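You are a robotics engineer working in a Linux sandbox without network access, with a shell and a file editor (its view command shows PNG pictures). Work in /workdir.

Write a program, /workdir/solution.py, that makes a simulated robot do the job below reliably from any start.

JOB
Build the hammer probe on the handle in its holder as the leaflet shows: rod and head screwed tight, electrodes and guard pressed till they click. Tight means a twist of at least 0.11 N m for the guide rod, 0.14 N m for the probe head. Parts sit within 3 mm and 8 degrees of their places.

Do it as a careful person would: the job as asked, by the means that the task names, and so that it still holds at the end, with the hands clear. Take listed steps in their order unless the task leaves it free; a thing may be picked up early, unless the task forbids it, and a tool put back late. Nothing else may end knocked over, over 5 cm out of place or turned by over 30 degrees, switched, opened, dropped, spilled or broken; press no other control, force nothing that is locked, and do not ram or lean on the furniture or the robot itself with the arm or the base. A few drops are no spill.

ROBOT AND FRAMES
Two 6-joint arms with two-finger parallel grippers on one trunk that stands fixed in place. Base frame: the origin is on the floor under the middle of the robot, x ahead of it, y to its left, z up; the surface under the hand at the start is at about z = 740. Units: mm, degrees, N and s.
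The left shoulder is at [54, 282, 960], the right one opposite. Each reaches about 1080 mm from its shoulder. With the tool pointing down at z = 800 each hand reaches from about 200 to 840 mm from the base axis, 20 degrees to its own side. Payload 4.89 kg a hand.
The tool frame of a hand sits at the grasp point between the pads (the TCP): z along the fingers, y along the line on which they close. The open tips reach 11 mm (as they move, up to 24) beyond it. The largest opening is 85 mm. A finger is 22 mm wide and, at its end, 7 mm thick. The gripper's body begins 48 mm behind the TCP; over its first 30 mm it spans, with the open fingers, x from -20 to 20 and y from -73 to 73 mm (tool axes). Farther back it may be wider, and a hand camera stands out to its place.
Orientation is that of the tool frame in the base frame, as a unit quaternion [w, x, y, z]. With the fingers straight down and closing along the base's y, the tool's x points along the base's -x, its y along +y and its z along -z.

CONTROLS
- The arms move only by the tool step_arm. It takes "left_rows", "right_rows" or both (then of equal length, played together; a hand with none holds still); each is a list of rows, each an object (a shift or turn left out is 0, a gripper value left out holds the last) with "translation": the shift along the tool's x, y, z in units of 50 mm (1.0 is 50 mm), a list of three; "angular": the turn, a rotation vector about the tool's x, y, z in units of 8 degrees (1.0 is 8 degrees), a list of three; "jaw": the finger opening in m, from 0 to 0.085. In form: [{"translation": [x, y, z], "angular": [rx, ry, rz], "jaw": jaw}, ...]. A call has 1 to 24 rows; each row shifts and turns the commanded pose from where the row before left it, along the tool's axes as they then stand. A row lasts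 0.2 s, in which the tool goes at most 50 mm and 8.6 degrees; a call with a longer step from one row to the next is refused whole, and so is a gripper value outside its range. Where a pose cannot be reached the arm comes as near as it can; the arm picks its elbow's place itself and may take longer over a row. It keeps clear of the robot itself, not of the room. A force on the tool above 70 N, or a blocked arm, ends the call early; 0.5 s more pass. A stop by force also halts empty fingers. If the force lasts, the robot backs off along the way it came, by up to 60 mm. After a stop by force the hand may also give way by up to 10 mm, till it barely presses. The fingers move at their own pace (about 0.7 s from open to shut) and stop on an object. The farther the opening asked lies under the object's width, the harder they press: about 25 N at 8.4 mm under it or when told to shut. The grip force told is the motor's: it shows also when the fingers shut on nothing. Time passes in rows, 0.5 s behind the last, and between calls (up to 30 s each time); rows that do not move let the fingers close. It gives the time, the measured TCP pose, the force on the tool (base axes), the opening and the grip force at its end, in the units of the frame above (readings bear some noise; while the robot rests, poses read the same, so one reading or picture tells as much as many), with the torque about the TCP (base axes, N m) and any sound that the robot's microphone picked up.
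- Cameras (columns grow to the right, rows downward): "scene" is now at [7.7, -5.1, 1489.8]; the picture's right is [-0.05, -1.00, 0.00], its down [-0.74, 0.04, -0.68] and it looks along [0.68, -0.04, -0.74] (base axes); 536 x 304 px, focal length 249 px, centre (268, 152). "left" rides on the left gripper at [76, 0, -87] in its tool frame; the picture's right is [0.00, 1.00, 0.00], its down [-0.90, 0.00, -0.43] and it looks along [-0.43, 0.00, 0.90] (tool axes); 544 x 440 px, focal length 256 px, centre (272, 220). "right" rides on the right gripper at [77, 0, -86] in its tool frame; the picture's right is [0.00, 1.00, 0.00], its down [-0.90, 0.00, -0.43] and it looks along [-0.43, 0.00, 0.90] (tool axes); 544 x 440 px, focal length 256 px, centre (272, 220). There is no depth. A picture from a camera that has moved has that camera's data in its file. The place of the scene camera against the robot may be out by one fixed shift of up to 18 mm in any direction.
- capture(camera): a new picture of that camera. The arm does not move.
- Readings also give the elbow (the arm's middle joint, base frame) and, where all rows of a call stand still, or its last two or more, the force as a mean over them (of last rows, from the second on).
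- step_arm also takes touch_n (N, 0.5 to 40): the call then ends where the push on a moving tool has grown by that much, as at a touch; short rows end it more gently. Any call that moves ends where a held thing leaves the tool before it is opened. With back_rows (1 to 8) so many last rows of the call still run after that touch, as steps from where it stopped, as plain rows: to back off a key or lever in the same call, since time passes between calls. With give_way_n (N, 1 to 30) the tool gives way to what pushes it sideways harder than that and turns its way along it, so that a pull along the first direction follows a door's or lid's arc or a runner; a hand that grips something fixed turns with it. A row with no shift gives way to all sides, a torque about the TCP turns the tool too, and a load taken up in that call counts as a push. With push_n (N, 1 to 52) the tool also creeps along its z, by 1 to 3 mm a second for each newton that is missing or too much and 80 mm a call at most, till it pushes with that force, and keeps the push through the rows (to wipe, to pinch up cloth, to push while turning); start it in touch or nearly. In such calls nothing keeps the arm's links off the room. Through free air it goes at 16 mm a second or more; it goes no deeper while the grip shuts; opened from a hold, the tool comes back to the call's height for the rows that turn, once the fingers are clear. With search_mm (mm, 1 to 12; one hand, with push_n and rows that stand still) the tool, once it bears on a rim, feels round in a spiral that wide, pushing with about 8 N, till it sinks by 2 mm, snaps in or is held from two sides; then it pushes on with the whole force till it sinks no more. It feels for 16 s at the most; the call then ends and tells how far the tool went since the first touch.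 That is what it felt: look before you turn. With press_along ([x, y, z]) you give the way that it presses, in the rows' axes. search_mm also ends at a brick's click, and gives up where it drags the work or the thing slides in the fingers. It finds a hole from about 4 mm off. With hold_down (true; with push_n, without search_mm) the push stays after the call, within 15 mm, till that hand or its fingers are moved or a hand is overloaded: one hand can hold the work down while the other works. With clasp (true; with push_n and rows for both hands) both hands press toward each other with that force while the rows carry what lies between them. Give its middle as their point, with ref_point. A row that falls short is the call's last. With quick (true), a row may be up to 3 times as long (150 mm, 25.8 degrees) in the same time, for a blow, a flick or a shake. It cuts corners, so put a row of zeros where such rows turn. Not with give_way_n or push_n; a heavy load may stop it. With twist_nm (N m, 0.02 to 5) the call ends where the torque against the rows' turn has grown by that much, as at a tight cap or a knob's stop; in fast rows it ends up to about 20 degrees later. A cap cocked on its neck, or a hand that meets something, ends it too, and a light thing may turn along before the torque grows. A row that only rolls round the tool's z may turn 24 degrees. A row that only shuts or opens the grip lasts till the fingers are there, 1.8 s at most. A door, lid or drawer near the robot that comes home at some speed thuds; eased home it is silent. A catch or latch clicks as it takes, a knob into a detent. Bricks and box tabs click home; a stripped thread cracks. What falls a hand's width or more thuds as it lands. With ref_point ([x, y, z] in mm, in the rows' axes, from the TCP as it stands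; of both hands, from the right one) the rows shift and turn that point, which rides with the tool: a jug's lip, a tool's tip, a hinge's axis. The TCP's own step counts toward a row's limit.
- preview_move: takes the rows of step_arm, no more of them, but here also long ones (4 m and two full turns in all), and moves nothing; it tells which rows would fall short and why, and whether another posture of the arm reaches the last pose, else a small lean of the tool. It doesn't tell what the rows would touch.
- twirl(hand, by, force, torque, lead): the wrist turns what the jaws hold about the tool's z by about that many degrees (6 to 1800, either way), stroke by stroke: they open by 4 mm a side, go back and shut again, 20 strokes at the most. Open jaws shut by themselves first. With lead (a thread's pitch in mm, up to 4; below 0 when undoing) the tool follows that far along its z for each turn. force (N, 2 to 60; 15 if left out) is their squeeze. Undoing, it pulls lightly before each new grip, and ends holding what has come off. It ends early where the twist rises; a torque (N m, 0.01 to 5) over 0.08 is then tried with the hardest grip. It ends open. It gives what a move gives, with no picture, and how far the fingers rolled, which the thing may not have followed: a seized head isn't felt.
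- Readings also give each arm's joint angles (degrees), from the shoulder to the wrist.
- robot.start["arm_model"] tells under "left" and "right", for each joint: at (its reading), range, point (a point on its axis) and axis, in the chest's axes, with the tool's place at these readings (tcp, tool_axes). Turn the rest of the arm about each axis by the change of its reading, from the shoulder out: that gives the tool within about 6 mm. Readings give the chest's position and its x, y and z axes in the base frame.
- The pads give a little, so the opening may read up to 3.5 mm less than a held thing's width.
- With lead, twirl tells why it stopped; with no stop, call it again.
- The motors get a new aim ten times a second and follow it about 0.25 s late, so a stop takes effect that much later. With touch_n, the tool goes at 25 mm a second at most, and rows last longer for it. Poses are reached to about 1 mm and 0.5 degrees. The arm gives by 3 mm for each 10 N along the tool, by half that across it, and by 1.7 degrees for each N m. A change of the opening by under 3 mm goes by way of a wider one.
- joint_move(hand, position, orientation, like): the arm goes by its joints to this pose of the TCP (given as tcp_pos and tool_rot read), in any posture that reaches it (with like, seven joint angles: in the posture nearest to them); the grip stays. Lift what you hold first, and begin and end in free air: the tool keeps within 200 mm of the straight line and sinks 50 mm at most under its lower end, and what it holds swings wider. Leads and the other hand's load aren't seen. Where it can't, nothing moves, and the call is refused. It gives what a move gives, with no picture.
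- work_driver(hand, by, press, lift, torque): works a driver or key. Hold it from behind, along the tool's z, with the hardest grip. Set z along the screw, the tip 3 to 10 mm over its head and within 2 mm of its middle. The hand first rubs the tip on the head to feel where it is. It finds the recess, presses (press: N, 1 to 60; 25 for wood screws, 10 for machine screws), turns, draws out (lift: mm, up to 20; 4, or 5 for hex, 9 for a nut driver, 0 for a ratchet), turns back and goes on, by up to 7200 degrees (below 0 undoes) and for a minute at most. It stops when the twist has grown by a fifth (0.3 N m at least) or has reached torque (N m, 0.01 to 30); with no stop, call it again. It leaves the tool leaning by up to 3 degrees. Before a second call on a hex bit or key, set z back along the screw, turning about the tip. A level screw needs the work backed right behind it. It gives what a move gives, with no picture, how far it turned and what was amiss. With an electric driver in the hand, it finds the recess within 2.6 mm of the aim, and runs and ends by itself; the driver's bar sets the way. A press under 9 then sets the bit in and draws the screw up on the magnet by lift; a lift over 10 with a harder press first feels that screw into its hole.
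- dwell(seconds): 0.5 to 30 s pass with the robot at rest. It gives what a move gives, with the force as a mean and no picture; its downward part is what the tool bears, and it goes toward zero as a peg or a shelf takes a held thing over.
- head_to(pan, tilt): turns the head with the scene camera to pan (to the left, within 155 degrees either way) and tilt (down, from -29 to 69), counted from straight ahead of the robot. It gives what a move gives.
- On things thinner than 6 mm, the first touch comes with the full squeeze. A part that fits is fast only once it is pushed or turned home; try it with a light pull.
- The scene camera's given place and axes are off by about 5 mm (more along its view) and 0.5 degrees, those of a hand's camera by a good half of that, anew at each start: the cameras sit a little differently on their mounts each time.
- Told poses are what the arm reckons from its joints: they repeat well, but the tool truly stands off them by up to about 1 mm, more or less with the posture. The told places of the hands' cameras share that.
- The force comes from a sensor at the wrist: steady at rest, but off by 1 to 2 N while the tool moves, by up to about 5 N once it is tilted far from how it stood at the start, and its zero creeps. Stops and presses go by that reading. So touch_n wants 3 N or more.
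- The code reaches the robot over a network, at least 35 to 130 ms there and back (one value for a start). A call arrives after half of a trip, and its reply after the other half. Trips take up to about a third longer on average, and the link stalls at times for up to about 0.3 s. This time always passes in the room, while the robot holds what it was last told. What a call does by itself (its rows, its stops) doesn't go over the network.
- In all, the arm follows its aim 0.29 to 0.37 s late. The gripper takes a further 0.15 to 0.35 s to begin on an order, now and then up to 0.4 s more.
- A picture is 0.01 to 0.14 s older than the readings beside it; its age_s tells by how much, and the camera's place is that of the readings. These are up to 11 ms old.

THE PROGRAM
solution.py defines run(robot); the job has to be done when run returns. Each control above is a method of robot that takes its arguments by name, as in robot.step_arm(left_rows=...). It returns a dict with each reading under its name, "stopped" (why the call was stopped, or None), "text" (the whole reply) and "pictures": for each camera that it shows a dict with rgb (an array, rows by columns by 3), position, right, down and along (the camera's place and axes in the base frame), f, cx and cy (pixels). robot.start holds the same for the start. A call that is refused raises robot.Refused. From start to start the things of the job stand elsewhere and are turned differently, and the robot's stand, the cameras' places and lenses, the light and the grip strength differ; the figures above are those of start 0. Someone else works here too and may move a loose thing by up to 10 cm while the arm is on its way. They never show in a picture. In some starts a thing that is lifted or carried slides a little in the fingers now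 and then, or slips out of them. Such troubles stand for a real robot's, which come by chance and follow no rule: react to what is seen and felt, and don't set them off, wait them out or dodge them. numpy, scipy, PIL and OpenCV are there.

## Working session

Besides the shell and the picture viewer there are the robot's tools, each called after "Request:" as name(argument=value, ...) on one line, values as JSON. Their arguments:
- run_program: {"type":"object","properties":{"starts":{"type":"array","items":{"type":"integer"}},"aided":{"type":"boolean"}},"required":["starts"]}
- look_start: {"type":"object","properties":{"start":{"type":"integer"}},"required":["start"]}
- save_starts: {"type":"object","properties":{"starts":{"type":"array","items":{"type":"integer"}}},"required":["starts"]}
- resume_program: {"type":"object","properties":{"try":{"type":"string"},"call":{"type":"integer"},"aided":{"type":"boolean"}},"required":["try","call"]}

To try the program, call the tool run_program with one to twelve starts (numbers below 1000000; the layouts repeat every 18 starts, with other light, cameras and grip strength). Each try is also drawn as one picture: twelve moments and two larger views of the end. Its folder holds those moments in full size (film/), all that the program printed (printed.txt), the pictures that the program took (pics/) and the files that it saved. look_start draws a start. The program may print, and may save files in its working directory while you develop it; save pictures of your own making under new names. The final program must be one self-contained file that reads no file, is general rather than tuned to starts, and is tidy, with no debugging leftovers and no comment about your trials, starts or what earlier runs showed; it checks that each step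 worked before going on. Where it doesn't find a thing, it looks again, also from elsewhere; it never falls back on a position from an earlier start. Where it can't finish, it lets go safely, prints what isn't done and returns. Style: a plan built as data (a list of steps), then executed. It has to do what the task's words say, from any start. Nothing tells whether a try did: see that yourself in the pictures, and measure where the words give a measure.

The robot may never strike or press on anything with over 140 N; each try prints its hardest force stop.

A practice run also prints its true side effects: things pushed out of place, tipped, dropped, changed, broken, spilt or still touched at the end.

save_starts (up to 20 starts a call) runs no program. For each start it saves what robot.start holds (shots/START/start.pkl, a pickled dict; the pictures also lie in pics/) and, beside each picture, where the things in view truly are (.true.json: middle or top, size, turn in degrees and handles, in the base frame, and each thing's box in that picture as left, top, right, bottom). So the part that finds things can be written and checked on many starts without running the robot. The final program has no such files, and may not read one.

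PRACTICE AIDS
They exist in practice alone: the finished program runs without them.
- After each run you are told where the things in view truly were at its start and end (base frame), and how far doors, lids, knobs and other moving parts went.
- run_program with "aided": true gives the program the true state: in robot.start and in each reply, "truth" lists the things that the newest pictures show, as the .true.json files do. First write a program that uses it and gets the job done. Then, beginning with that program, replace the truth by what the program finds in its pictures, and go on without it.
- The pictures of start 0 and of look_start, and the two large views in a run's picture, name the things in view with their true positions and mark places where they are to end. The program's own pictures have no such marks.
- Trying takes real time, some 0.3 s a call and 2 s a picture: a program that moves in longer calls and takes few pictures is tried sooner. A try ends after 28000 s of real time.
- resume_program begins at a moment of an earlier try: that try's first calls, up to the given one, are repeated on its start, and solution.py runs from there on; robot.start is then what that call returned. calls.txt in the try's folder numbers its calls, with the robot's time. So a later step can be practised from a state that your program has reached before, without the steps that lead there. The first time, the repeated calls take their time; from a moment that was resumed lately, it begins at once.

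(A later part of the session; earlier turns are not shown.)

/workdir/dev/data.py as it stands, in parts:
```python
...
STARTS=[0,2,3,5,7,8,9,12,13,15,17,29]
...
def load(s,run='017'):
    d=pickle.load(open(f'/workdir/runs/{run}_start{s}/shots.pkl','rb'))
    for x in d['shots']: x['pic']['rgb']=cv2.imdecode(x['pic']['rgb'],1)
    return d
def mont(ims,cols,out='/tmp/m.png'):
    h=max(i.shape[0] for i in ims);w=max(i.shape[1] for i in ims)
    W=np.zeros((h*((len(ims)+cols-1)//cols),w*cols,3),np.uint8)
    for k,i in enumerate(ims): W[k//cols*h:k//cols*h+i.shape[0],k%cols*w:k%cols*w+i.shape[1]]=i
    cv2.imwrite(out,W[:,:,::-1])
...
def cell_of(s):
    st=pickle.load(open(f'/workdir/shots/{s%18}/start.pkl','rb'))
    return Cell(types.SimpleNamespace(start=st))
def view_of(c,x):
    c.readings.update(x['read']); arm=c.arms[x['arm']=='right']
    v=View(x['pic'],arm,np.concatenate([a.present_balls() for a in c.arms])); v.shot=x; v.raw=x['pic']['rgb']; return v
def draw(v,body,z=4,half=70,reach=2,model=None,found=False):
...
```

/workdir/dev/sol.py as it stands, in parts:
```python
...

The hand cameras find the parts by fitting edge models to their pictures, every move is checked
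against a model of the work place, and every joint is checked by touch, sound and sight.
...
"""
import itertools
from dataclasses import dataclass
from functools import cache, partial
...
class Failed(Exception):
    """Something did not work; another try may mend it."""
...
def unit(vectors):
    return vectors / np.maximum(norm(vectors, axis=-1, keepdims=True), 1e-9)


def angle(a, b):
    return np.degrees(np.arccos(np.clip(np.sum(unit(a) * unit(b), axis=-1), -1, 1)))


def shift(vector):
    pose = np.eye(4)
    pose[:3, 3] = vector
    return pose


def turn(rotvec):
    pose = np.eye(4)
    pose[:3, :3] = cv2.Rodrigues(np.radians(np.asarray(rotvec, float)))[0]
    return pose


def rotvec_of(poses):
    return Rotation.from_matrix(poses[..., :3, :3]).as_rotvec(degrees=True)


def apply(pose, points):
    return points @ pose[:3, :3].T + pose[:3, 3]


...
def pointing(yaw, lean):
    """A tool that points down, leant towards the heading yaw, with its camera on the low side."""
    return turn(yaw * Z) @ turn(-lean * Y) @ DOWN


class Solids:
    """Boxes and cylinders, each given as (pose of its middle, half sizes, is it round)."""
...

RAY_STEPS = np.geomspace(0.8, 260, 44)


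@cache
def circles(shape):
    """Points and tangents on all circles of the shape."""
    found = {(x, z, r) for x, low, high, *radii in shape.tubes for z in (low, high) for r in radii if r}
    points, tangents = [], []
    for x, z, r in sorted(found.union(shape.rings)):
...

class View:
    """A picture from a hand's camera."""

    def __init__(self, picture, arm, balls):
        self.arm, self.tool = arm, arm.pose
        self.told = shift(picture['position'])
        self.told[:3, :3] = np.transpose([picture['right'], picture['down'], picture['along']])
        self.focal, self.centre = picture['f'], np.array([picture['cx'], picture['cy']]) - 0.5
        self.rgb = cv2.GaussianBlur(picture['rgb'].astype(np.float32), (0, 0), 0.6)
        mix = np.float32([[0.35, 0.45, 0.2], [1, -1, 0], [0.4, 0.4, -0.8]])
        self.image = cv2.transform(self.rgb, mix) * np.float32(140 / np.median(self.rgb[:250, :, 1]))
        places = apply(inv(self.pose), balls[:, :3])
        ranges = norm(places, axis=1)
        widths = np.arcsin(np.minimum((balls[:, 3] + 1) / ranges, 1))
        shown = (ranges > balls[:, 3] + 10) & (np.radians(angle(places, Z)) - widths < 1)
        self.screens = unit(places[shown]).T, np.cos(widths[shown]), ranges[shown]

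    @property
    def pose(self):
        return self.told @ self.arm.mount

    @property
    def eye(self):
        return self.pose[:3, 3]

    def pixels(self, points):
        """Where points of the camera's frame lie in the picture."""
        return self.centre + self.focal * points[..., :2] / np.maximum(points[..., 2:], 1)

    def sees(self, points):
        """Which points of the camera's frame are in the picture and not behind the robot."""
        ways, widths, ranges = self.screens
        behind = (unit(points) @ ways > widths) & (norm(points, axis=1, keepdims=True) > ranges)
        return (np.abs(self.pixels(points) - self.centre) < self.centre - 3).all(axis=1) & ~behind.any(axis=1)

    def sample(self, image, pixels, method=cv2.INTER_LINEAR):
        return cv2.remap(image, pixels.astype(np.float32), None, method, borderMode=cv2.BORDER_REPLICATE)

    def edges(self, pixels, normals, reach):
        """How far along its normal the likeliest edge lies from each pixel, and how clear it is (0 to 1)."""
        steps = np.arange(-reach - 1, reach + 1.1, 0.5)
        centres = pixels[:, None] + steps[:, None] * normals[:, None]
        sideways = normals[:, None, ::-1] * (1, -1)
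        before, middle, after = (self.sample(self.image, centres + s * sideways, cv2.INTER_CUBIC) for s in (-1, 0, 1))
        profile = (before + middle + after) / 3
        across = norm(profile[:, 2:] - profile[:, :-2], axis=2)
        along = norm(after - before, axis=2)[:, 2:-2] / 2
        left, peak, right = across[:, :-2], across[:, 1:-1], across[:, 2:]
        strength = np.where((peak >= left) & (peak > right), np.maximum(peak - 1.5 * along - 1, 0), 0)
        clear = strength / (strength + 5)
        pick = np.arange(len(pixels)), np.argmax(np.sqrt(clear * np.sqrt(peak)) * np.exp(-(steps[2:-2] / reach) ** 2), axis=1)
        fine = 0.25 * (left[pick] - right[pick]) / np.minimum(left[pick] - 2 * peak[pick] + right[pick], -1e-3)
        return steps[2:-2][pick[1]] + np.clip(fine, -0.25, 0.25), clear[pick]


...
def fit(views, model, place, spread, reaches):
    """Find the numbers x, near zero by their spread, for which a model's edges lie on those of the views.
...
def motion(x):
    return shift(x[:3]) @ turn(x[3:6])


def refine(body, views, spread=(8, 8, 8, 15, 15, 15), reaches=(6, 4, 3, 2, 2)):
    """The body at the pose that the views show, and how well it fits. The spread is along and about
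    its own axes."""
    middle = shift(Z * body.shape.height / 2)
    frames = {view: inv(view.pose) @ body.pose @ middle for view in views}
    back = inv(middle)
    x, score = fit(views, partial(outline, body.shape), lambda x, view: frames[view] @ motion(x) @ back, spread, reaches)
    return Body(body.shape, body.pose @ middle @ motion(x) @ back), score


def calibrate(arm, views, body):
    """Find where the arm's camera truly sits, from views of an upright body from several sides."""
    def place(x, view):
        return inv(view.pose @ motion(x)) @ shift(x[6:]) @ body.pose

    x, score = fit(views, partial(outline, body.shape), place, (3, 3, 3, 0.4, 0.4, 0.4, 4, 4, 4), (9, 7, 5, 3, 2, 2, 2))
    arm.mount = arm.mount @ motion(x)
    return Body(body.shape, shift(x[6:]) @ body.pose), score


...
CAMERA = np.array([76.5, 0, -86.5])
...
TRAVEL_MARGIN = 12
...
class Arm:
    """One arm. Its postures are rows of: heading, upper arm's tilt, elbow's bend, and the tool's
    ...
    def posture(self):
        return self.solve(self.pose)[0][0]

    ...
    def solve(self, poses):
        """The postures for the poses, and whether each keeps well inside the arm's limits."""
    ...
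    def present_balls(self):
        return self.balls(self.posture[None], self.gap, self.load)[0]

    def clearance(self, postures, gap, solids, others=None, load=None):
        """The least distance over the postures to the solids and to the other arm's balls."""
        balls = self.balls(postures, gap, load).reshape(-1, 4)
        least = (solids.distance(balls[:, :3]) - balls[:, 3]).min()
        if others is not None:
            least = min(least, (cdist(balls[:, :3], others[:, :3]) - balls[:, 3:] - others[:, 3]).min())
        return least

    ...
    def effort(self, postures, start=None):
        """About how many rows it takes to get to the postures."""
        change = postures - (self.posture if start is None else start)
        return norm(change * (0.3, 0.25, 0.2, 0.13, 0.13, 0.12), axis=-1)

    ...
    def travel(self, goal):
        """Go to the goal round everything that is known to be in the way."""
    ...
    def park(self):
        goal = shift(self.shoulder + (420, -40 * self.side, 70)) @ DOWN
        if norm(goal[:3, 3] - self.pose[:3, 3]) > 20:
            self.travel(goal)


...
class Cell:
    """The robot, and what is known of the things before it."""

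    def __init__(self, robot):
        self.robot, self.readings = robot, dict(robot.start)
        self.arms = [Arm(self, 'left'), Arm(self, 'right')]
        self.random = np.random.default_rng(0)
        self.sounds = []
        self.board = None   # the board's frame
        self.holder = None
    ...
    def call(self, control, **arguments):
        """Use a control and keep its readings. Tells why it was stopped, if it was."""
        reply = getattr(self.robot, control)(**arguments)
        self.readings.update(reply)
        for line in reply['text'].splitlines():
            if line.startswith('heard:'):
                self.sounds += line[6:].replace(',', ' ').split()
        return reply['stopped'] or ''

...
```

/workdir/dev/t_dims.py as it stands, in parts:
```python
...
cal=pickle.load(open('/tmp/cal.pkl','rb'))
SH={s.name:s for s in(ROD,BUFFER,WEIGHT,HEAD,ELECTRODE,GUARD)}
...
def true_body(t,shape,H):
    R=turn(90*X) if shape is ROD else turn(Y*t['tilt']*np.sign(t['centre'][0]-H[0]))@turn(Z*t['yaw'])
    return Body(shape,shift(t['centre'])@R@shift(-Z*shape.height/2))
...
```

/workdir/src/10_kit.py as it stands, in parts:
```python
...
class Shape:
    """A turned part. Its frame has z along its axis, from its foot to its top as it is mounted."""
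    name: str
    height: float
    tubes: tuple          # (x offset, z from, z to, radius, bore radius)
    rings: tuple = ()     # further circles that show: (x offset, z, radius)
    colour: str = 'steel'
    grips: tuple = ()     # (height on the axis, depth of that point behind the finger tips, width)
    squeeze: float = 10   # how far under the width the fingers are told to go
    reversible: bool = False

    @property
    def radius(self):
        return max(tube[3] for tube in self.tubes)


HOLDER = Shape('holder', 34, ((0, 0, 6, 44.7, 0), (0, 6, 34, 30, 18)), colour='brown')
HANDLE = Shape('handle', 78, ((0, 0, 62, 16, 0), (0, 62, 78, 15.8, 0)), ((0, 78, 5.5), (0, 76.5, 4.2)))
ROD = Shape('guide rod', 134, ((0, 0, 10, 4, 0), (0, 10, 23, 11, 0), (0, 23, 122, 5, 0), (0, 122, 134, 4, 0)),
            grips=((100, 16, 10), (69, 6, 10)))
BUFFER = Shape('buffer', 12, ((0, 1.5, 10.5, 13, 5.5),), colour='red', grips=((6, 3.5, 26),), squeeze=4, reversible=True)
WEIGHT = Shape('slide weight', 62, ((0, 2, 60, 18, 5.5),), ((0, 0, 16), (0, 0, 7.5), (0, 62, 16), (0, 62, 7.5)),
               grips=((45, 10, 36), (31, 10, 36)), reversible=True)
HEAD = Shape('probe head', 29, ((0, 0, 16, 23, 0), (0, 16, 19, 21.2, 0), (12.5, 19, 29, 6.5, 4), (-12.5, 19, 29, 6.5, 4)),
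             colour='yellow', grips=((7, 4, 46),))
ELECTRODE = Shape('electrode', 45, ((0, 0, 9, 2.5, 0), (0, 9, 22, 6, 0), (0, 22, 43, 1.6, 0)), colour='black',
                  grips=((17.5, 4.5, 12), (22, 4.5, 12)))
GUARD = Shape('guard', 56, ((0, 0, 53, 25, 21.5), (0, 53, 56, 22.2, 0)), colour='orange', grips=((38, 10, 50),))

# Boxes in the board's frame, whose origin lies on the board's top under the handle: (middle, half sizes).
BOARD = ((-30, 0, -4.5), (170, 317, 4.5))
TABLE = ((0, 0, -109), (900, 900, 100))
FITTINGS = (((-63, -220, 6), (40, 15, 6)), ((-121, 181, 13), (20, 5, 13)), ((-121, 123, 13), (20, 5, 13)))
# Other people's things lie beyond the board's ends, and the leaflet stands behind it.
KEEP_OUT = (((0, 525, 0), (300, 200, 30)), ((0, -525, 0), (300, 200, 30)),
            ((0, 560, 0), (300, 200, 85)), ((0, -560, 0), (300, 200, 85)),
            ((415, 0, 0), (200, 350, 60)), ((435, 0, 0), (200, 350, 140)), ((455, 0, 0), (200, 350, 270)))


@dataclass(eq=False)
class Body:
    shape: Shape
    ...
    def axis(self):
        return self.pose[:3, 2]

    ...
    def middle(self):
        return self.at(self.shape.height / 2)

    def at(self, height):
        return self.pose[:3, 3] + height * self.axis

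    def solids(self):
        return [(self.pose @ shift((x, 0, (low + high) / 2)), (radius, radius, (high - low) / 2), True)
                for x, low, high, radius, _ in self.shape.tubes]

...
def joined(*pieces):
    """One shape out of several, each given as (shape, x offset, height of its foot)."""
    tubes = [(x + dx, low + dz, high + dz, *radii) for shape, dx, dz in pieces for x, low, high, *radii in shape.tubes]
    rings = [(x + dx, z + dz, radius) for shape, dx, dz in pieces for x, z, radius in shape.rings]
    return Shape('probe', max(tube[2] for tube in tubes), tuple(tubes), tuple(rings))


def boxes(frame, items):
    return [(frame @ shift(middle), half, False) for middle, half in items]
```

View /tmp/m.png

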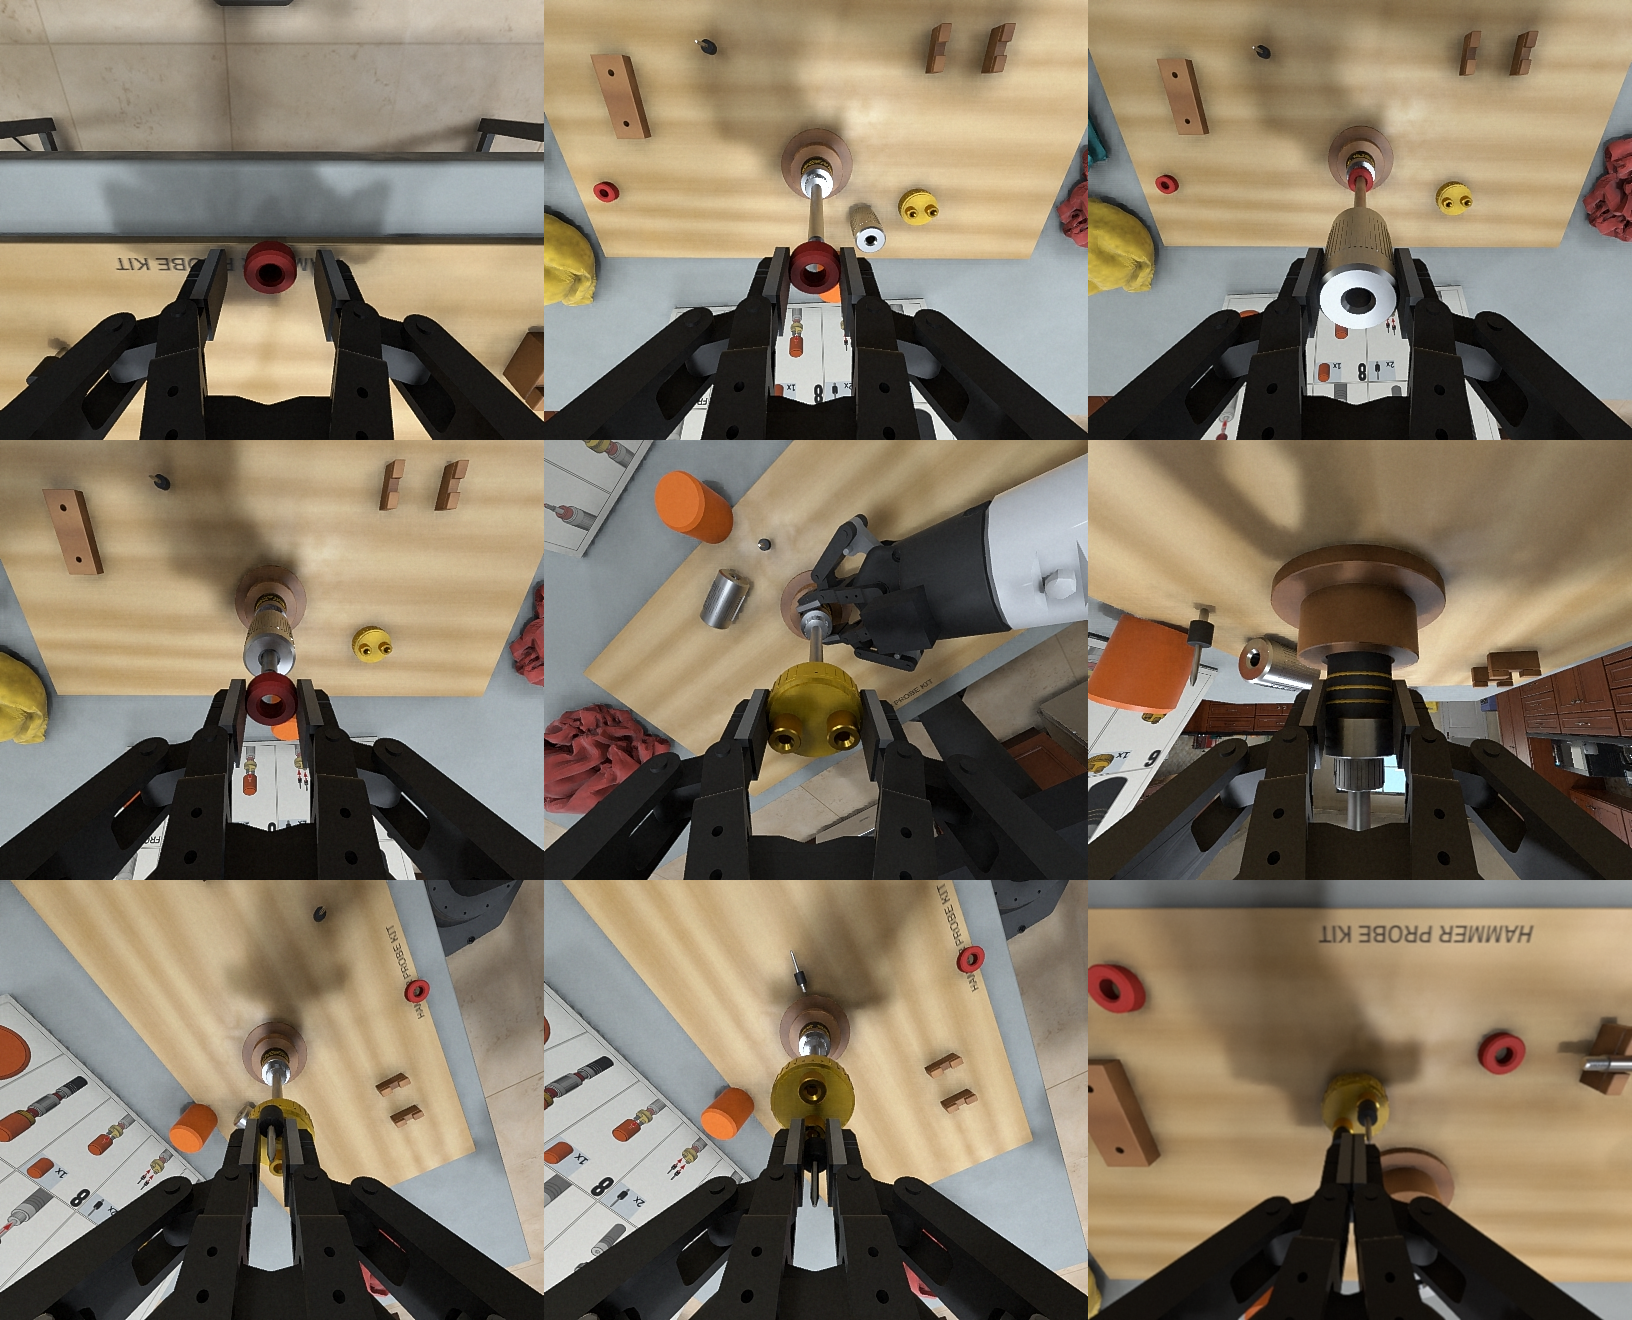

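```bash
cd /workdir
python - <<'E'
p='src/20_vision.py'; s=open(p).read()
a=s.index('class View:'); b=s.index("    @property\n    def pose(self):")
s=s[:a]+'''class View:
    """A picture from a hand's camera."""

    def __init__(self, picture, arm):
        self.arm = arm
        self.told = shift(picture['position'])
        self.told[:3, :3] = np.transpose([picture['right'], picture['down'], picture['along']])
        self.focal, self.centre = picture['f'], np.array([picture['cx'], picture['cy']]) - 0.5
        rgb = cv2.GaussianBlur(picture['rgb'].astype(np.float32), (0, 0), 0.6)
        rgb *= 140 / np.median(rgb[:len(rgb) // 2, :, 1])
        self.image = cv2.transform(rgb, np.float32([[0.35, 0.45, 0.2], [1, -1, 0], [0.4, 0.4, -0.8]]))
        self.tones = cv2.transform(np.log((rgb + 6) / 146), np.float32([[1, -1, 0], [0, 1, -1], [0, 1, 0]]))
        self.screens = np.zeros((0, 5))  # the way to each ball that hides things, its width and range

    def behind(self, balls):
        """The same view, without what these balls hide."""
        places = apply(inv(self.pose), balls[:, :3])
        ranges = norm(places, axis=1)
        widths = np.arcsin(np.minimum((balls[:, 3] + 1) / ranges, 1))
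        shown = (ranges > balls[:, 3] + 10) & (np.radians(angle(places, Z)) - widths < 1)
        view = copy.copy(self)
        view.screens = np.vstack([self.screens, np.column_stack([unit(places), np.cos(widths), ranges])[shown]])
        return view

'''+s[b:]
s=s.replace('''        ways, widths, ranges = self.screens
        behind = (unit(points) @ ways > widths) & (norm(points, axis=1, keepdims=True) > ranges)
        return (np.abs(self.pixels(points) - self.centre) < self.centre - 3).all(axis=1) & ~behind.any(axis=1)
''','''        hidden = ((unit(points) @ self.screens[:, :3].T > self.screens[:, 3])
                  & (norm(points, axis=-1, keepdims=True) > self.screens[:, 4]))
        return (np.abs(self.pixels(points) - self.centre) < self.centre - 3).all(axis=-1) & ~hidden.any(axis=-1)
''')
s=s.replace('''    def edges(self, pixels''','''    def likeness(self, points, colour):
        """For a grid of points, how much each looks like the colour (0 to 1), and whether it is seen.
        Steel has no colour of its own; it is told by its glints."""
        points = apply(inv(self.pose), points)
        if colour == 'steel':
            detail = norm(self.image - cv2.GaussianBlur(self.image, (0, 0), 3), axis=2)
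            share = self.sample(cv2.blur(np.minimum(detail / 30, 1), (3, 3)), self.pixels(points))
        else:
            tones = self.sample(self.tones, self.pixels(points))
            low, high = np.transpose(COLOURS[colour])
            share = np.clip(0.5 + np.minimum(tones - low, high - tones) / 0.1, 0, 1).prod(axis=-1)
        seen = self.sees(points)
        return share * seen, seen

    def edges(self, pixels''')
s=s.replace('''RAY_STEPS = np.geomspace(0.8, 260, 44)
''','''RAY_STEPS = np.geomspace(0.8, 260, 44)
# Ranges of log(red / green), log(green / blue) and log(green / the picture's usual green).
COLOURS = {'red': ((0.62, 9), (-9, 0.4), (-9, 9)),
           'orange': ((0.42, 1.2), (0.35, 9), (-9, 9)),
           'yellow': ((0, 0.45), (0.58, 9), (-9, 9)),
           'brown': ((0.19, 0.5), (0.05, 0.6), (-1.3, -0.2)),
           'black': ((-9, 0.4), (-9, 0.5), (-9, -0.65))}
''')
a=s.index('def refine('); b=s.index('def calibrate(')
s=s[:a]+'''def refine(body, views, spread=(8, 8, 8, 15, 15, 15), reaches=(6, 4, 3, 2, 2), frame=None):
    """The body at the pose that the views show, and how well it fits. The spread is along and about
    the axes of the frame, or else of the body's middle."""
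    frame = body.pose @ shift(Z * body.shape.height / 2) if frame is None else frame
    frames, rest = {view: inv(view.pose) @ frame for view in views}, inv(frame) @ body.pose
    x, score = fit(views, partial(outline, body.shape), lambda x, view: frames[view] @ motion(x) @ rest, spread, reaches)
    return Body(body.shape, frame @ motion(x) @ rest), score


def coloured(body, views):
    """The share of the body's thickest stretch that shows its colour."""
    if body.shape.colour == 'steel':
        return 1
    _, low, high, radius, _ = max(body.shape.tubes, key=lambda tube: tube[3])
    ring = np.array([turn(heading * Z)[:3, 0] for heading in range(0, 360, 30)]) * 0.7 * radius
    points = apply(body.pose, ring + np.linspace(low, high, 5)[1:-1, None, None] * Z)
    share, seen = np.sum([view.likeness(points, body.shape.colour) for view in views], axis=(0, 2, 3))
    return share / max(seen, 1)


'''+s[b:]
open(p,'w').write(s)
p='src/00_base.py'; s=open(p).read()
s=s.replace('import itertools\n','import copy\nimport itertools\n'); open(p,'w').write(s)
p='src/10_kit.py'; s=open(p).read()
s=s.replace("((0, 0, 53, 25, 21.5), (0, 53, 56, 22.2, 0))","((0, 0, 52.5, 25, 21.5), (0, 52.5, 56, 22.2, 0))")
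open(p,'w').write(s)
E
cat > src/40_cell.py <<'E'
# ------------------------------------------------------------------------------------ the work place

SIGHT = unit(np.array([-0.2, 0, 1]))  # the way from a hand's camera that the fingers leave free
STANCES = np.array([pointing(yaw, lean) for yaw in range(0, 360, 20) for lean in (-25, -10, 0, 15, 30, 45, 60, 72)])


class Cell:
    """The robot, and what is known of the things before it."""

    def __init__(self, robot):
        self.robot, self.readings = robot, dict(robot.start)
        self.arms = [Arm(self, 'left'), Arm(self, 'right')]
        self.random = np.random.default_rng(0)
        self.sounds = []
        self.board = shift((700, 0, TABLE_TOP + BOARD_THICKNESS))  # a guess, until the holder is found
        self.holder = None
        self.probe = None   # the handle with all that is built on it
        self.loose = None   # the parts that lie about

    def call(self, control, **arguments):
        """Use a control and keep its readings. Tells why it was stopped, if it was."""
        reply = getattr(self.robot, control)(**arguments)
        self.readings.update(reply)
        for line in reply['text'].splitlines():
            if line.startswith('heard:'):
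                self.sounds += line[6:].replace(',', ' ').split()
        return reply['stopped'] or ''

    def other(self, arm):
        return self.arms[arm is self.arms[0]]

    def nearest(self, point):
        return min(self.arms, key=lambda arm: norm(arm.shoulder - point))

    def floor(self, points):
        """The height of the board or the table under the points."""
        beside = (np.abs(apply(inv(self.board), points) - BOARD[0]) > BOARD[1])[..., :2].any(axis=-1)
        return self.board[2, 3] - BOARD_THICKNESS * beside

    def solids(self, without=(), grow=3):
        """All that is in the way. The things that stand free are grown by a margin."""
        if self.probe is None:
            return Solids(boxes(self.board, UNKNOWN))
        items = boxes(self.board, (TABLE, BOARD, *FITTINGS, *KEEP_OUT, *([BLANKET] if self.loose is None else [])))
        items += self.holder.solids()
        for body in (self.probe, *(self.loose or ())):
            if body not in without:
                items += body.solids(grow)
        return Solids(items)

    def look(self, arm):
        self.call('capture', camera=arm.name)
        balls = np.concatenate([each.balls(each.posture[None], each.gap)[0] for each in self.arms])
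        return View(self.readings['pictures'][arm.name], arm).behind(balls)

    def viewpoint(self, arm, target, distance, slant, unlike=(), apart=30, without=()):
        """The nearest free pose from which the arm's camera sees the target at that distance and range
        of slants from the upright, so many degrees apart from cameras at the places in unlike."""
        eyes = target - distance * STANCES[:, :3, :3] @ SIGHT
        poses = STANCES.copy()
        poses[:, :3, 3] = eyes - STANCES[:, :3, :3] @ CAMERA
        postures, good = arm.solve(poses)
        slants = angle(eyes - target, Z)
        good &= (slants >= slant[0]) & (slants <= slant[1])
        for eye in unlike:
            good &= angle(eyes - target, eye - target) > apart
        solids, screens, others = self.solids(), self.solids(without), self.other(arm).present_balls()
        for k in np.argsort(arm.effort(postures)):
            if good[k] and arm.clearance(postures[k][None], arm.gap, solids, others, arm.load) > TRAVEL_MARGIN + 4:
                ray = np.linspace(target, eyes[k], 24)[6:]
                if distance > 300 or min(screens.distance(ray).min(), (cdist(ray, others[:, :3]) - others[:, 3]).min()) > 9:
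                    return poses[k]
        return None

    def observe(self, arm, target, shots, without=()):
        """Views of the target from different sides, one for each (distance, slants) that can be had."""
        views = []
        for distance, slant in shots:
            pose = self.viewpoint(arm, target, distance, slant, [view.eye for view in views], without=without)
            if pose is not None:
                arm.travel(pose)
                views.append(self.look(arm))
        return views


E
cat > src/50_find.py <<'E'
# ---------------------------------------------------------------------------------- finding things

GRID = 3
CALIBRATION_SHOTS = ((170, (0, 15)), (190, (35, 60)), (260, (20, 45)), (180, (35, 60)), (170, (20, 45)), (240, (30, 60)))
CLOSE_SHOTS = ((180, (0, 50)), (180, (0, 50)))


def overview(cell, stray):
    """Views of the whole board from above, from places that stray by so much from the usual ones."""
    views = []
    for arm in cell.arms:
        for ahead in (-120, 90):
            target = apply(cell.board, np.array([ahead, 150 * arm.side, 0]) + cell.random.uniform(-stray, stray, 3) * (X + Y))
            views += cell.observe(arm, target, [(380, (0, 30))])
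        arm.park()
    return views


def seeds(cell, views, shape, count):
    """The likeliest places for the shape's middle, best first."""
    x, y = np.meshgrid(np.arange(-270, 240, GRID), np.arange(-430, 430, GRID))
    points = apply(cell.board, np.stack([x, y, 0 * x], axis=-1))
    points[..., 2] = cell.floor(points) + min(shape.height / 2, shape.radius + 9)
    share, seen = np.sum([view.likeness(points, shape.colour) for view in views], axis=0)
    level, size = share / (seen + 0.3), 0.6 * shape.radius / GRID
    blobs = ndimage.gaussian_filter(level, size) - ndimage.gaussian_filter(level, 3 * size)
    peaks = (blobs == ndimage.maximum_filter(blobs, int(3 * size) + 3)) & (blobs > 0.03)
    return points[peaks][np.argsort(-blobs[peaks])[:count]]


def restings(cell, shape, point, fallen):
    """The ways in which the shape may rest at the point: upright, or if it may have fallen, any way."""
    ways = [(0, 0, shape.height / 2)] if shape.stands else []
    if fallen:
        ways += [(heading, 30, shape.height / 2 + 2) for heading in range(0, 360, 90) if ways]
        ways += [(0, 180, shape.height / 2)] * (shape.stands and not shape.reversible)
        ways += [(heading, 90, shape.radius) for heading in range(0, 180 if shape.reversible else 360, 20)]
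    spins = (0, 60, 120) if any(tube[0] for tube in shape.tubes) else (0,)
    along = np.arange(-1, 2) * 20 if shape.height > 100 else (0,)
    under = point * (X + Y) + cell.floor(point) * Z
    return [Body(shape, shift(under + height * Z) @ turn(heading * Z) @ turn(tilt * Y) @ turn(spin * Z)
                 @ shift((slide - shape.height / 2) * Z))
            for heading, tilt, height in ways for spin in spins for slide in along]


def best_fit(cell, guesses, views):
    """The best of the guesses after fitting, and its merit."""
    if len(guesses) > 3:
        rough = [refine(guess, views, reaches=(8, 5, 3)) for guess in guesses]
        guesses = [body for body, _ in sorted(rough, key=lambda pair: -pair[1])[:3]]
    best, merit = None, 0
    for guess in guesses:
        body, score = refine(guess, views, reaches=(8, 6, 4, 3, 2, 2))
        score *= min(0.3 + coloured(body, views), 1) * (-6 < body.lowest - cell.floor(body.middle) < 25)
        if score > merit:
            best, merit = body, score
    return best, merit


def find_station(cell, views):
    """Find the handle in its holder and the board under it, and calibrate both cameras on them."""
    station = joined((HOLDER, 0, 0), (HANDLE, 0, 0))
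    guesses = [Body(station, shift((x, y, cell.board[2, 3]))) for x, y, _ in seeds(cell, views, HOLDER, 5)]
    fits = [refine(guess, views, (12, 12, 4, 0.1, 0.1, 0.1), (9, 7, 5, 3, 2, 2)) for guess in guesses]
    found, score = max(fits, key=lambda pair: pair[1], default=(None, 0))
    if score < 0.2:
        raise Failed('the handle is not to be seen')
    cell.board = board_under(found.at(0), views)
    cell.holder, cell.probe = Body(HOLDER, cell.board), Body(HANDLE, cell.board)
    feet = []
    for arm in cell.arms:
        close = cell.observe(arm, cell.probe.at(55), CALIBRATION_SHOTS, without=[cell.probe])
        arm.park()
        found, score = calibrate(arm, close, Body(station, cell.board)) if len(close) > 2 else (None, 0)
        if score < 0.25:
            cell.probe = None
            raise Failed(f'the {arm.name} camera does not show the handle where it should')
        feet.append(found.at(0))
    cell.board = board_under(np.mean(feet, axis=0), views)
    cell.holder, cell.probe = Body(HOLDER, cell.board), Body(HANDLE, cell.board)


def board_under(foot, views):
    """The board's frame, turned about the handle's foot so that its rim lies on that in the views."""
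    corners = BOARD[0] + BOARD[1] * np.array([(1, 1, 1), (-1, 1, 1), (-1, -1, 1), (1, -1, 1), (1, 1, 1)])
    rim = np.concatenate([np.linspace(a, b, 30) for a, b in itertools.pairwise(corners)])
    tangents = np.repeat(unit(np.diff(corners, axis=0)), 30, axis=0)

    def turned(heading):
        (more,), score = fit(views, lambda eye: (rim, tangents),
                             lambda x, view: inv(view.pose) @ shift(foot) @ turn((heading + x[0]) * Z), (3,), (9, 5, 3))
        return score, heading + more

    return shift(foot) @ turn(max(map(turned, range(-40, 41, 4)))[1] * Z)


def find_parts(cell, views, shapes):
    """Find these loose parts anew. Tells which of them are still missing."""
    views = [view.behind(cell.probe.balls()) for view in views]
    cell.loose, missing = [], []
    for shape in sorted(set(shapes), key=lambda each: (each.colour == 'steel', -each.radius)):
        wanted = shapes.count(shape)
        places = seeds(cell, views, shape, 30 if shape.colour == 'steel' else 4 + wanted)
        fits = []
        for fallen in (False, True):
            taken = Solids([item for body in (cell.holder, cell.probe, *cell.loose) for item in body.solids()])
            if not fallen and shape is ROD:
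                fits.append(best_fit(cell, [Body(ROD, cell.board @ IN_CRADLES)], views))
            for place in places[taken.distance(places) > 5][:8]:
                fits.append(best_fit(cell, restings(cell, shape, place, fallen), views))
            found = []
            for body, merit in sorted(fits, key=lambda pair: -pair[1]):
                if (merit > (0.2 if fallen else 0.3) and len(found) < wanted and taken.distance(body.middle[None])[0] > 3
                        and all(norm(body.middle - other.middle) > 1.5 * shape.radius for other in found)):
                    found.append(body)
            if len(found) == wanted:
                break
        cell.loose += found
        missing += [shape] * (wanted - len(found))
    return missing


E
python - <<'E'
p='/workdir/src/10_kit.py'; s=open(p).read()
s=s.replace("    reversible: bool = False\n","    reversible: bool = False\n    stands: bool = True\n")
s=s.replace("grips=((100, 16, 10), (69, 6, 10)))","grips=((100, 16, 10), (69, 6, 10)), stands=False)")
a=s.index("# Boxes in the board's frame"); b=s.index("FITTINGS =")
s=s[:a]+'''TABLE_TOP, BOARD_THICKNESS = 740, 9
# In the board's frame, whose origin lies on the board's top under the handle. Boxes are (middle, half sizes).
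IN_CRADLES = shift((-121, 230, 22)) @ turn(90 * X)
BOARD = ((-30, 0, -4.5), (170, 317, 4.5))
TABLE = ((0, 0, -109), (900, 900, 100))
'''+s[b:]
s=s.replace('''((455, 0, 0), (200, 350, 270)))
''','''((455, 0, 0), (200, 350, 270)))
# What is kept clear of until the handle has been found, and until the loose parts have been.
UNKNOWN = (((100, 0, 0), (600, 900, 130)), ((450, 0, 0), (220, 900, 270)))
BLANKET = ((0, 0, 0), (300, 400, 30))
''')
s=s.replace('''    def at(self, height):''','''    @property
    def lowest(self):
        sine = norm(self.axis[:2])
        return min(apply(self.pose, x * X + z * Z)[2] - radius * sine
                   for x, low, high, radius, _ in self.shape.tubes for z in (low, high))

    def at(self, height):''')
s=s.replace('''    def solids(self):
        return [(self.pose @ shift((x, 0, (low + high) / 2)), (radius, radius, (high - low) / 2), True)''','''    def solids(self, grow=0):
        return [(self.pose @ shift((x, 0, (low + high) / 2)), np.add((radius, radius, (high - low) / 2), grow), True)''')
s=s.replace("BLANKET = ((0, 0, 0), (300, 400, 30))","BLANKET = ((0, 0, 0), (300, 400, 62))")
open(p,'w').write(s)
p='/workdir/dev/data.py'; s=open(p).read()
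s=s.replace("v=View(x['pic'],arm,np.concatenate([a.present_balls() for a in c.arms]));","v=View(x['pic'],arm).behind(np.concatenate([a.present_balls() for a in c.arms]));")
open(p,'w').write(s)
E
cat > dev/t_find.py <<'E'
from data import *
import sol,time
from t_dims import cal,SH
ALL=[ROD,BUFFER,BUFFER,WEIGHT,HEAD,ELECTRODE,ELECTRODE,GUARD]
bf=sol.best_fit; LOG=[]
def logged(cell,g,v):
    b,m=bf(cell,g,v)
    if b: LOG.append((b,m))
    return b,m
sol.best_fit=logged
for s in STARTS:
    d=load(s); c=cell_of(s); LOG.clear()
    H=np.array([t for t in d['truth'] if t['name']=='probe handle'][0]['centre'])
    V=[view_of(c,x) for x in d['shots'] if x['tag']=='survey']
    t0=time.time()
    st=joined((HOLDER,0,0),(HANDLE,0,0))
    F=[refine(Body(st,shift((x,y,749))),V,(12,12,4,.1,.1,.1),(9,7,5,3,2,2)) for x,y,_ in seeds(c,V,HOLDER,5)]
    print(s,'station',[(int(norm(b.at(0)[:2]-H[:2])),round(sc,2)) for b,sc in F],end=' ')
    for a in c.arms: a.mount=cal[s,a.name][0]
    c.board=board_under(np.array([*H[:2],749]),V); c.holder=Body(HOLDER,c.board); c.probe=Body(HANDLE,c.board)
    print('yaw %.2f'%rotvec_of(c.board)[2],'%.1fs'%(time.time()-t0),end=' '); t0=time.time()
    miss=find_parts(c,V,ALL); print('%.1fs'%(time.time()-t0),'MISSING' if miss else '',[m.name for m in miss])
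    def err(b): return min(norm(b.middle-t['centre']) for t in d['truth'] if t['name'].split()[-1]==b.shape.name.split()[-1])
    M={id(b):m for b,m in LOG}
    print('    ',' '.join('%s %.1f/%.2f'%(b.shape.name.split()[-1][:3],err(b),M[id(b)]) for b in c.loose),'| false',' '.join('%s %.2f'%(n.split()[-1][:3],max([m for b,m in LOG if b.shape.name==n and err(b)>12],default=0)) for n in SH))
E
python dev/build.py && dev/py dev/t_find.py
```

```text
0 station [(3, np.float64(0.41)), (217, np.float64(0.06)), (203, np.float64(0.1))] yaw -0.00 0.5s 5.7s  []
     gua 3.1/0.53 hea 3.6/0.50 buf 3.9/0.71 buf 4.0/0.68 ele 4.4/0.49 ele 4.6/0.41 wei 183.3/0.21 rod 1.1/0.38 | false rod 0.00 buf 0.23 wei 0.21 hea 0.11 ele 0.15 gua 0.00
2 station [(11, np.float64(0.13)), (225, np.float64(0.06)), (180, np.float64(0.05))] yaw -0.10 0.6s 4.4s MISSING ['electrode']
     gua 1.6/0.48 hea 2.9/0.40 buf 3.4/0.56 buf 4.0/0.54 ele 4.5/0.41 wei 3.0/0.51 rod 1.8/0.39 | false rod 0.00 buf 0.19 wei 0.14 hea 0.10 ele 0.18 gua 0.00
3 station [(5, np.float64(0.25)), (228, np.float64(0.05)), (291, np.float64(0.14)), (207, np.float64(0.06))] yaw 0.04 0.8s 16.1s  []
     gua 2.6/0.53 hea 3.8/0.47 buf 2.5/0.66 buf 3.0/0.65 ele 2.9/0.37 ele 4.1/0.34 wei 13.8/0.22 rod 357.8/0.33 | false rod 0.33 buf 0.22 wei 0.22 hea 0.10 ele 0.11 gua 0.02
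5 station [(1, np.float64(0.5)), (225, np.float64(0.05)), (195, np.float64(0.07)), (231, np.float64(0.08))] yaw -0.06 0.6s 5.6s MISSING ['slide weight']
     gua 3.6/0.50 hea 4.5/0.47 buf 3.1/0.68 buf 3.2/0.59 ele 4.6/0.39 ele 5.9/0.38 rod 1.6/0.37 | false rod 0.00 buf 0.19 wei 0.19 hea 0.14 ele 0.15 gua 0.06
7 station [(2, np.float64(0.44)), (219, np.float64(0.06)), (196, np.float64(0.08)), (217, np.float64(0.02))] yaw 0.04 0.8s 6.7s  []
     gua 1.4/0.52 hea 0.9/0.48 buf 2.1/0.62 buf 3.5/0.31 ele 1.9/0.42 ele 2.2/0.33 wei 1.8/0.51 rod 1.3/0.38 | false rod 0.00 buf 0.21 wei 0.29 hea 0.06 ele 0.13 gua 0.04
8 station [(2, np.float64(0.43)), (222, np.float64(0.06)), (238, np.float64(0.12)), (212, np.float64(0.05))] yaw 0.08 0.8s 21.4s  []
     gua 1.3/0.49 hea 1.1/0.37 buf 3.2/0.69 buf 0.8/0.59 ele 2.1/0.37 ele 2.5/0.34 wei 475.0/0.29 rod 478.4/0.33 | false rod 0.33 buf 0.20 wei 0.29 hea 0.03 ele 0.18 gua 0.04
9 station [(2, np.float64(0.42)), (212, np.float64(0.07)), (226, np.float64(0.1)), (187, np.float64(0.07)), (278, np.float64(0.08))] yaw 0.05 0.9s 17.9s MISSING ['electrode', 'slide weight']
     gua 1.8/0.49 hea 1.3/0.43 buf 1.8/0.62 buf 1.4/0.33 ele 1.6/0.35 rod 146.4/0.29 | false rod 0.29 buf 0.24 wei 0.17 hea 0.08 ele 0.17 gua 0.00
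12 station [(12, np.float64(0.11)), (219, np.float64(0.05)), (144, np.float64(0.07)), (205, np.float64(0.05)), (362, np.float64(0.03))] yaw -0.16 0.6s 12.7s  []
     gua 1.6/0.49 hea 10.2/0.23 buf 1.6/0.63 buf 1.1/0.49 ele 1.0/0.30 ele 4.7/0.26 wei 1.8/0.48 rod 4.6/0.33 | false rod 0.00 buf 0.20 wei 0.15 hea 0.15 ele 0.21 gua 0.03
13 station [(4, np.float64(0.32)), (217, np.float64(0.08)), (259, np.float64(0.13)), (211, np.float64(0.08))] yaw -0.16 0.7s 29.5s  []
     gua 5.2/0.45 hea 8.3/0.43 buf 3.5/0.58 buf 4.1/0.57 ele 6.0/0.34 ele 5.9/0.29 wei 8.5/0.26 rod 17.0/0.29 | false rod 0.29 buf 0.19 wei 0.14 hea 0.17 ele 0.21 gua 0.04
15 station [(6, np.float64(0.22)), (221, np.float64(0.06)), (151, np.float64(0.06)), (167, np.float64(0.11)), (384, np.float64(0.02))] yaw 0.08 0.8s 12.8s MISSING ['probe head']
     gua 1.3/0.52 buf 1.9/0.60 buf 1.5/0.59 ele 3.9/0.33 ele 4.0/0.26 wei 2.1/0.49 rod 1.0/0.35 | false rod 0.00 buf 0.21 wei 0.25 hea 0.17 ele 0.22 gua 0.00
17 station [(14, np.float64(0.1)), (216, np.float64(0.06)), (223, np.float64(0.22)), (285, np.float64(0.04))] yaw -0.07 0.6s 4.5s  []
     gua 2.5/0.52 hea 3.0/0.41 buf 2.2/0.64 buf 0.9/0.41 ele 2.1/0.40 ele 4.6/0.37 wei 27.0/0.24 rod 2.3/0.33 | false rod 0.00 buf 0.21 wei 0.29 hea 0.10 ele 0.22 gua 0.04
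29 station [(3, np.float64(0.32)), (220, np.float64(0.06)), (145, np.float64(0.04)), (286, np.float64(0.21))] yaw -0.08 0.7s 6.1s  []
     gua 1.0/0.53 hea 2.1/0.48 buf 3.4/0.66 buf 1.8/0.65 ele 3.2/0.42 ele 3.2/0.41 wei 252.9/0.23 rod 2.0/0.34 | false rod 0.00 buf 0.19 wei 0.23 hea 0.07 ele 0.28 gua 0.04
```

```bash
cd /workdir && cat > /tmp/a.py <<'E'
from data import *
from t_dims import cal,SH,true_body
ims=[]
for s in (0,2,13,17):
    d=load(s); c=cell_of(s)
    H=np.array([t for t in d['truth'] if t['name']=='probe handle'][0]['centre'])
    V=[view_of(c,x) for x in d['shots'] if x['tag']=='survey']
    for a in c.arms: a.mount=cal[s,a.name][0]
    st=Body(joined((HOLDER,0,0),(HANDLE,0,0)),shift((*H[:2],749)))
    w=true_body([t for t in d['truth'] if t['name']=='slide weight'][0],WEIGHT,H)
    ims+=[draw(v,st,3,45) for v in V]+[draw(v,w,3,45) for v in V]
    for v in V:
        b,sc=refine(st,[v],(8,8,.1,.1,.1,.1)); print(s,v.arm.name,v.eye.round(),v.shot['pic'].get('age_s'),(b.at(0)-st.at(0)).round(1),round(sc,2))
mont(ims,8)
E
dev/py /tmp/a.py
```

```text
0 left [ 432.  212. 1111.] 0.112 [ 0.5 -2.1 -0. ] 0.62
0 left [ 653.  213. 1110.] 0.134 [-1.  -2.1 -0. ] 0.58
0 right [ 529. -175. 1146.] 0.113 [-1.2  1.8 -0. ] 0.64
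0 right [ 656. -210. 1112.] 0.116 [-2.2  1.5 -0. ] 0.6
2 left [ 526.  178. 1144.] 0.03 [ 0.6 -0.5 -0. ] 0.62
2 left [ 654.  212. 1110.] 0.036 [-1.3 -0.5  0. ] 0.54
2 right [ 523. -150. 1147.] 0.018 [-1.4  2.4 -0. ] 0.48
2 right [ 643. -150. 1115.] 0.034 [-2.3  1.8 -0. ] 0.45
13 left [ 523.  151. 1143.] 0.104 [ 0.1 -2.1 -0. ] 0.46
13 left [ 644.  151. 1110.] 0.104 [-1.  -1.9 -0. ] 0.5
13 right [ 528. -175. 1143.] 0.09 [ 1.4  1.6 -0. ] 0.53
13 right [ 656. -208. 1111.] 0.09 [ 0.2  2.8 -0. ] 0.56
17 left [ 466.  264. 1109.] 0.042 [ 3.1 -0.4 -0. ] 0.58
17 left [ 656.  211. 1109.] 0.044 [ 1.  -0.4  0. ] 0.45
17 right [ 522. -154. 1143.] 0.018 [ 0.7  2.5 -0. ] 0.64
17 right [ 642. -155. 1110.] 0.029 [-1.2  2.9 -0. ] 0.56
```

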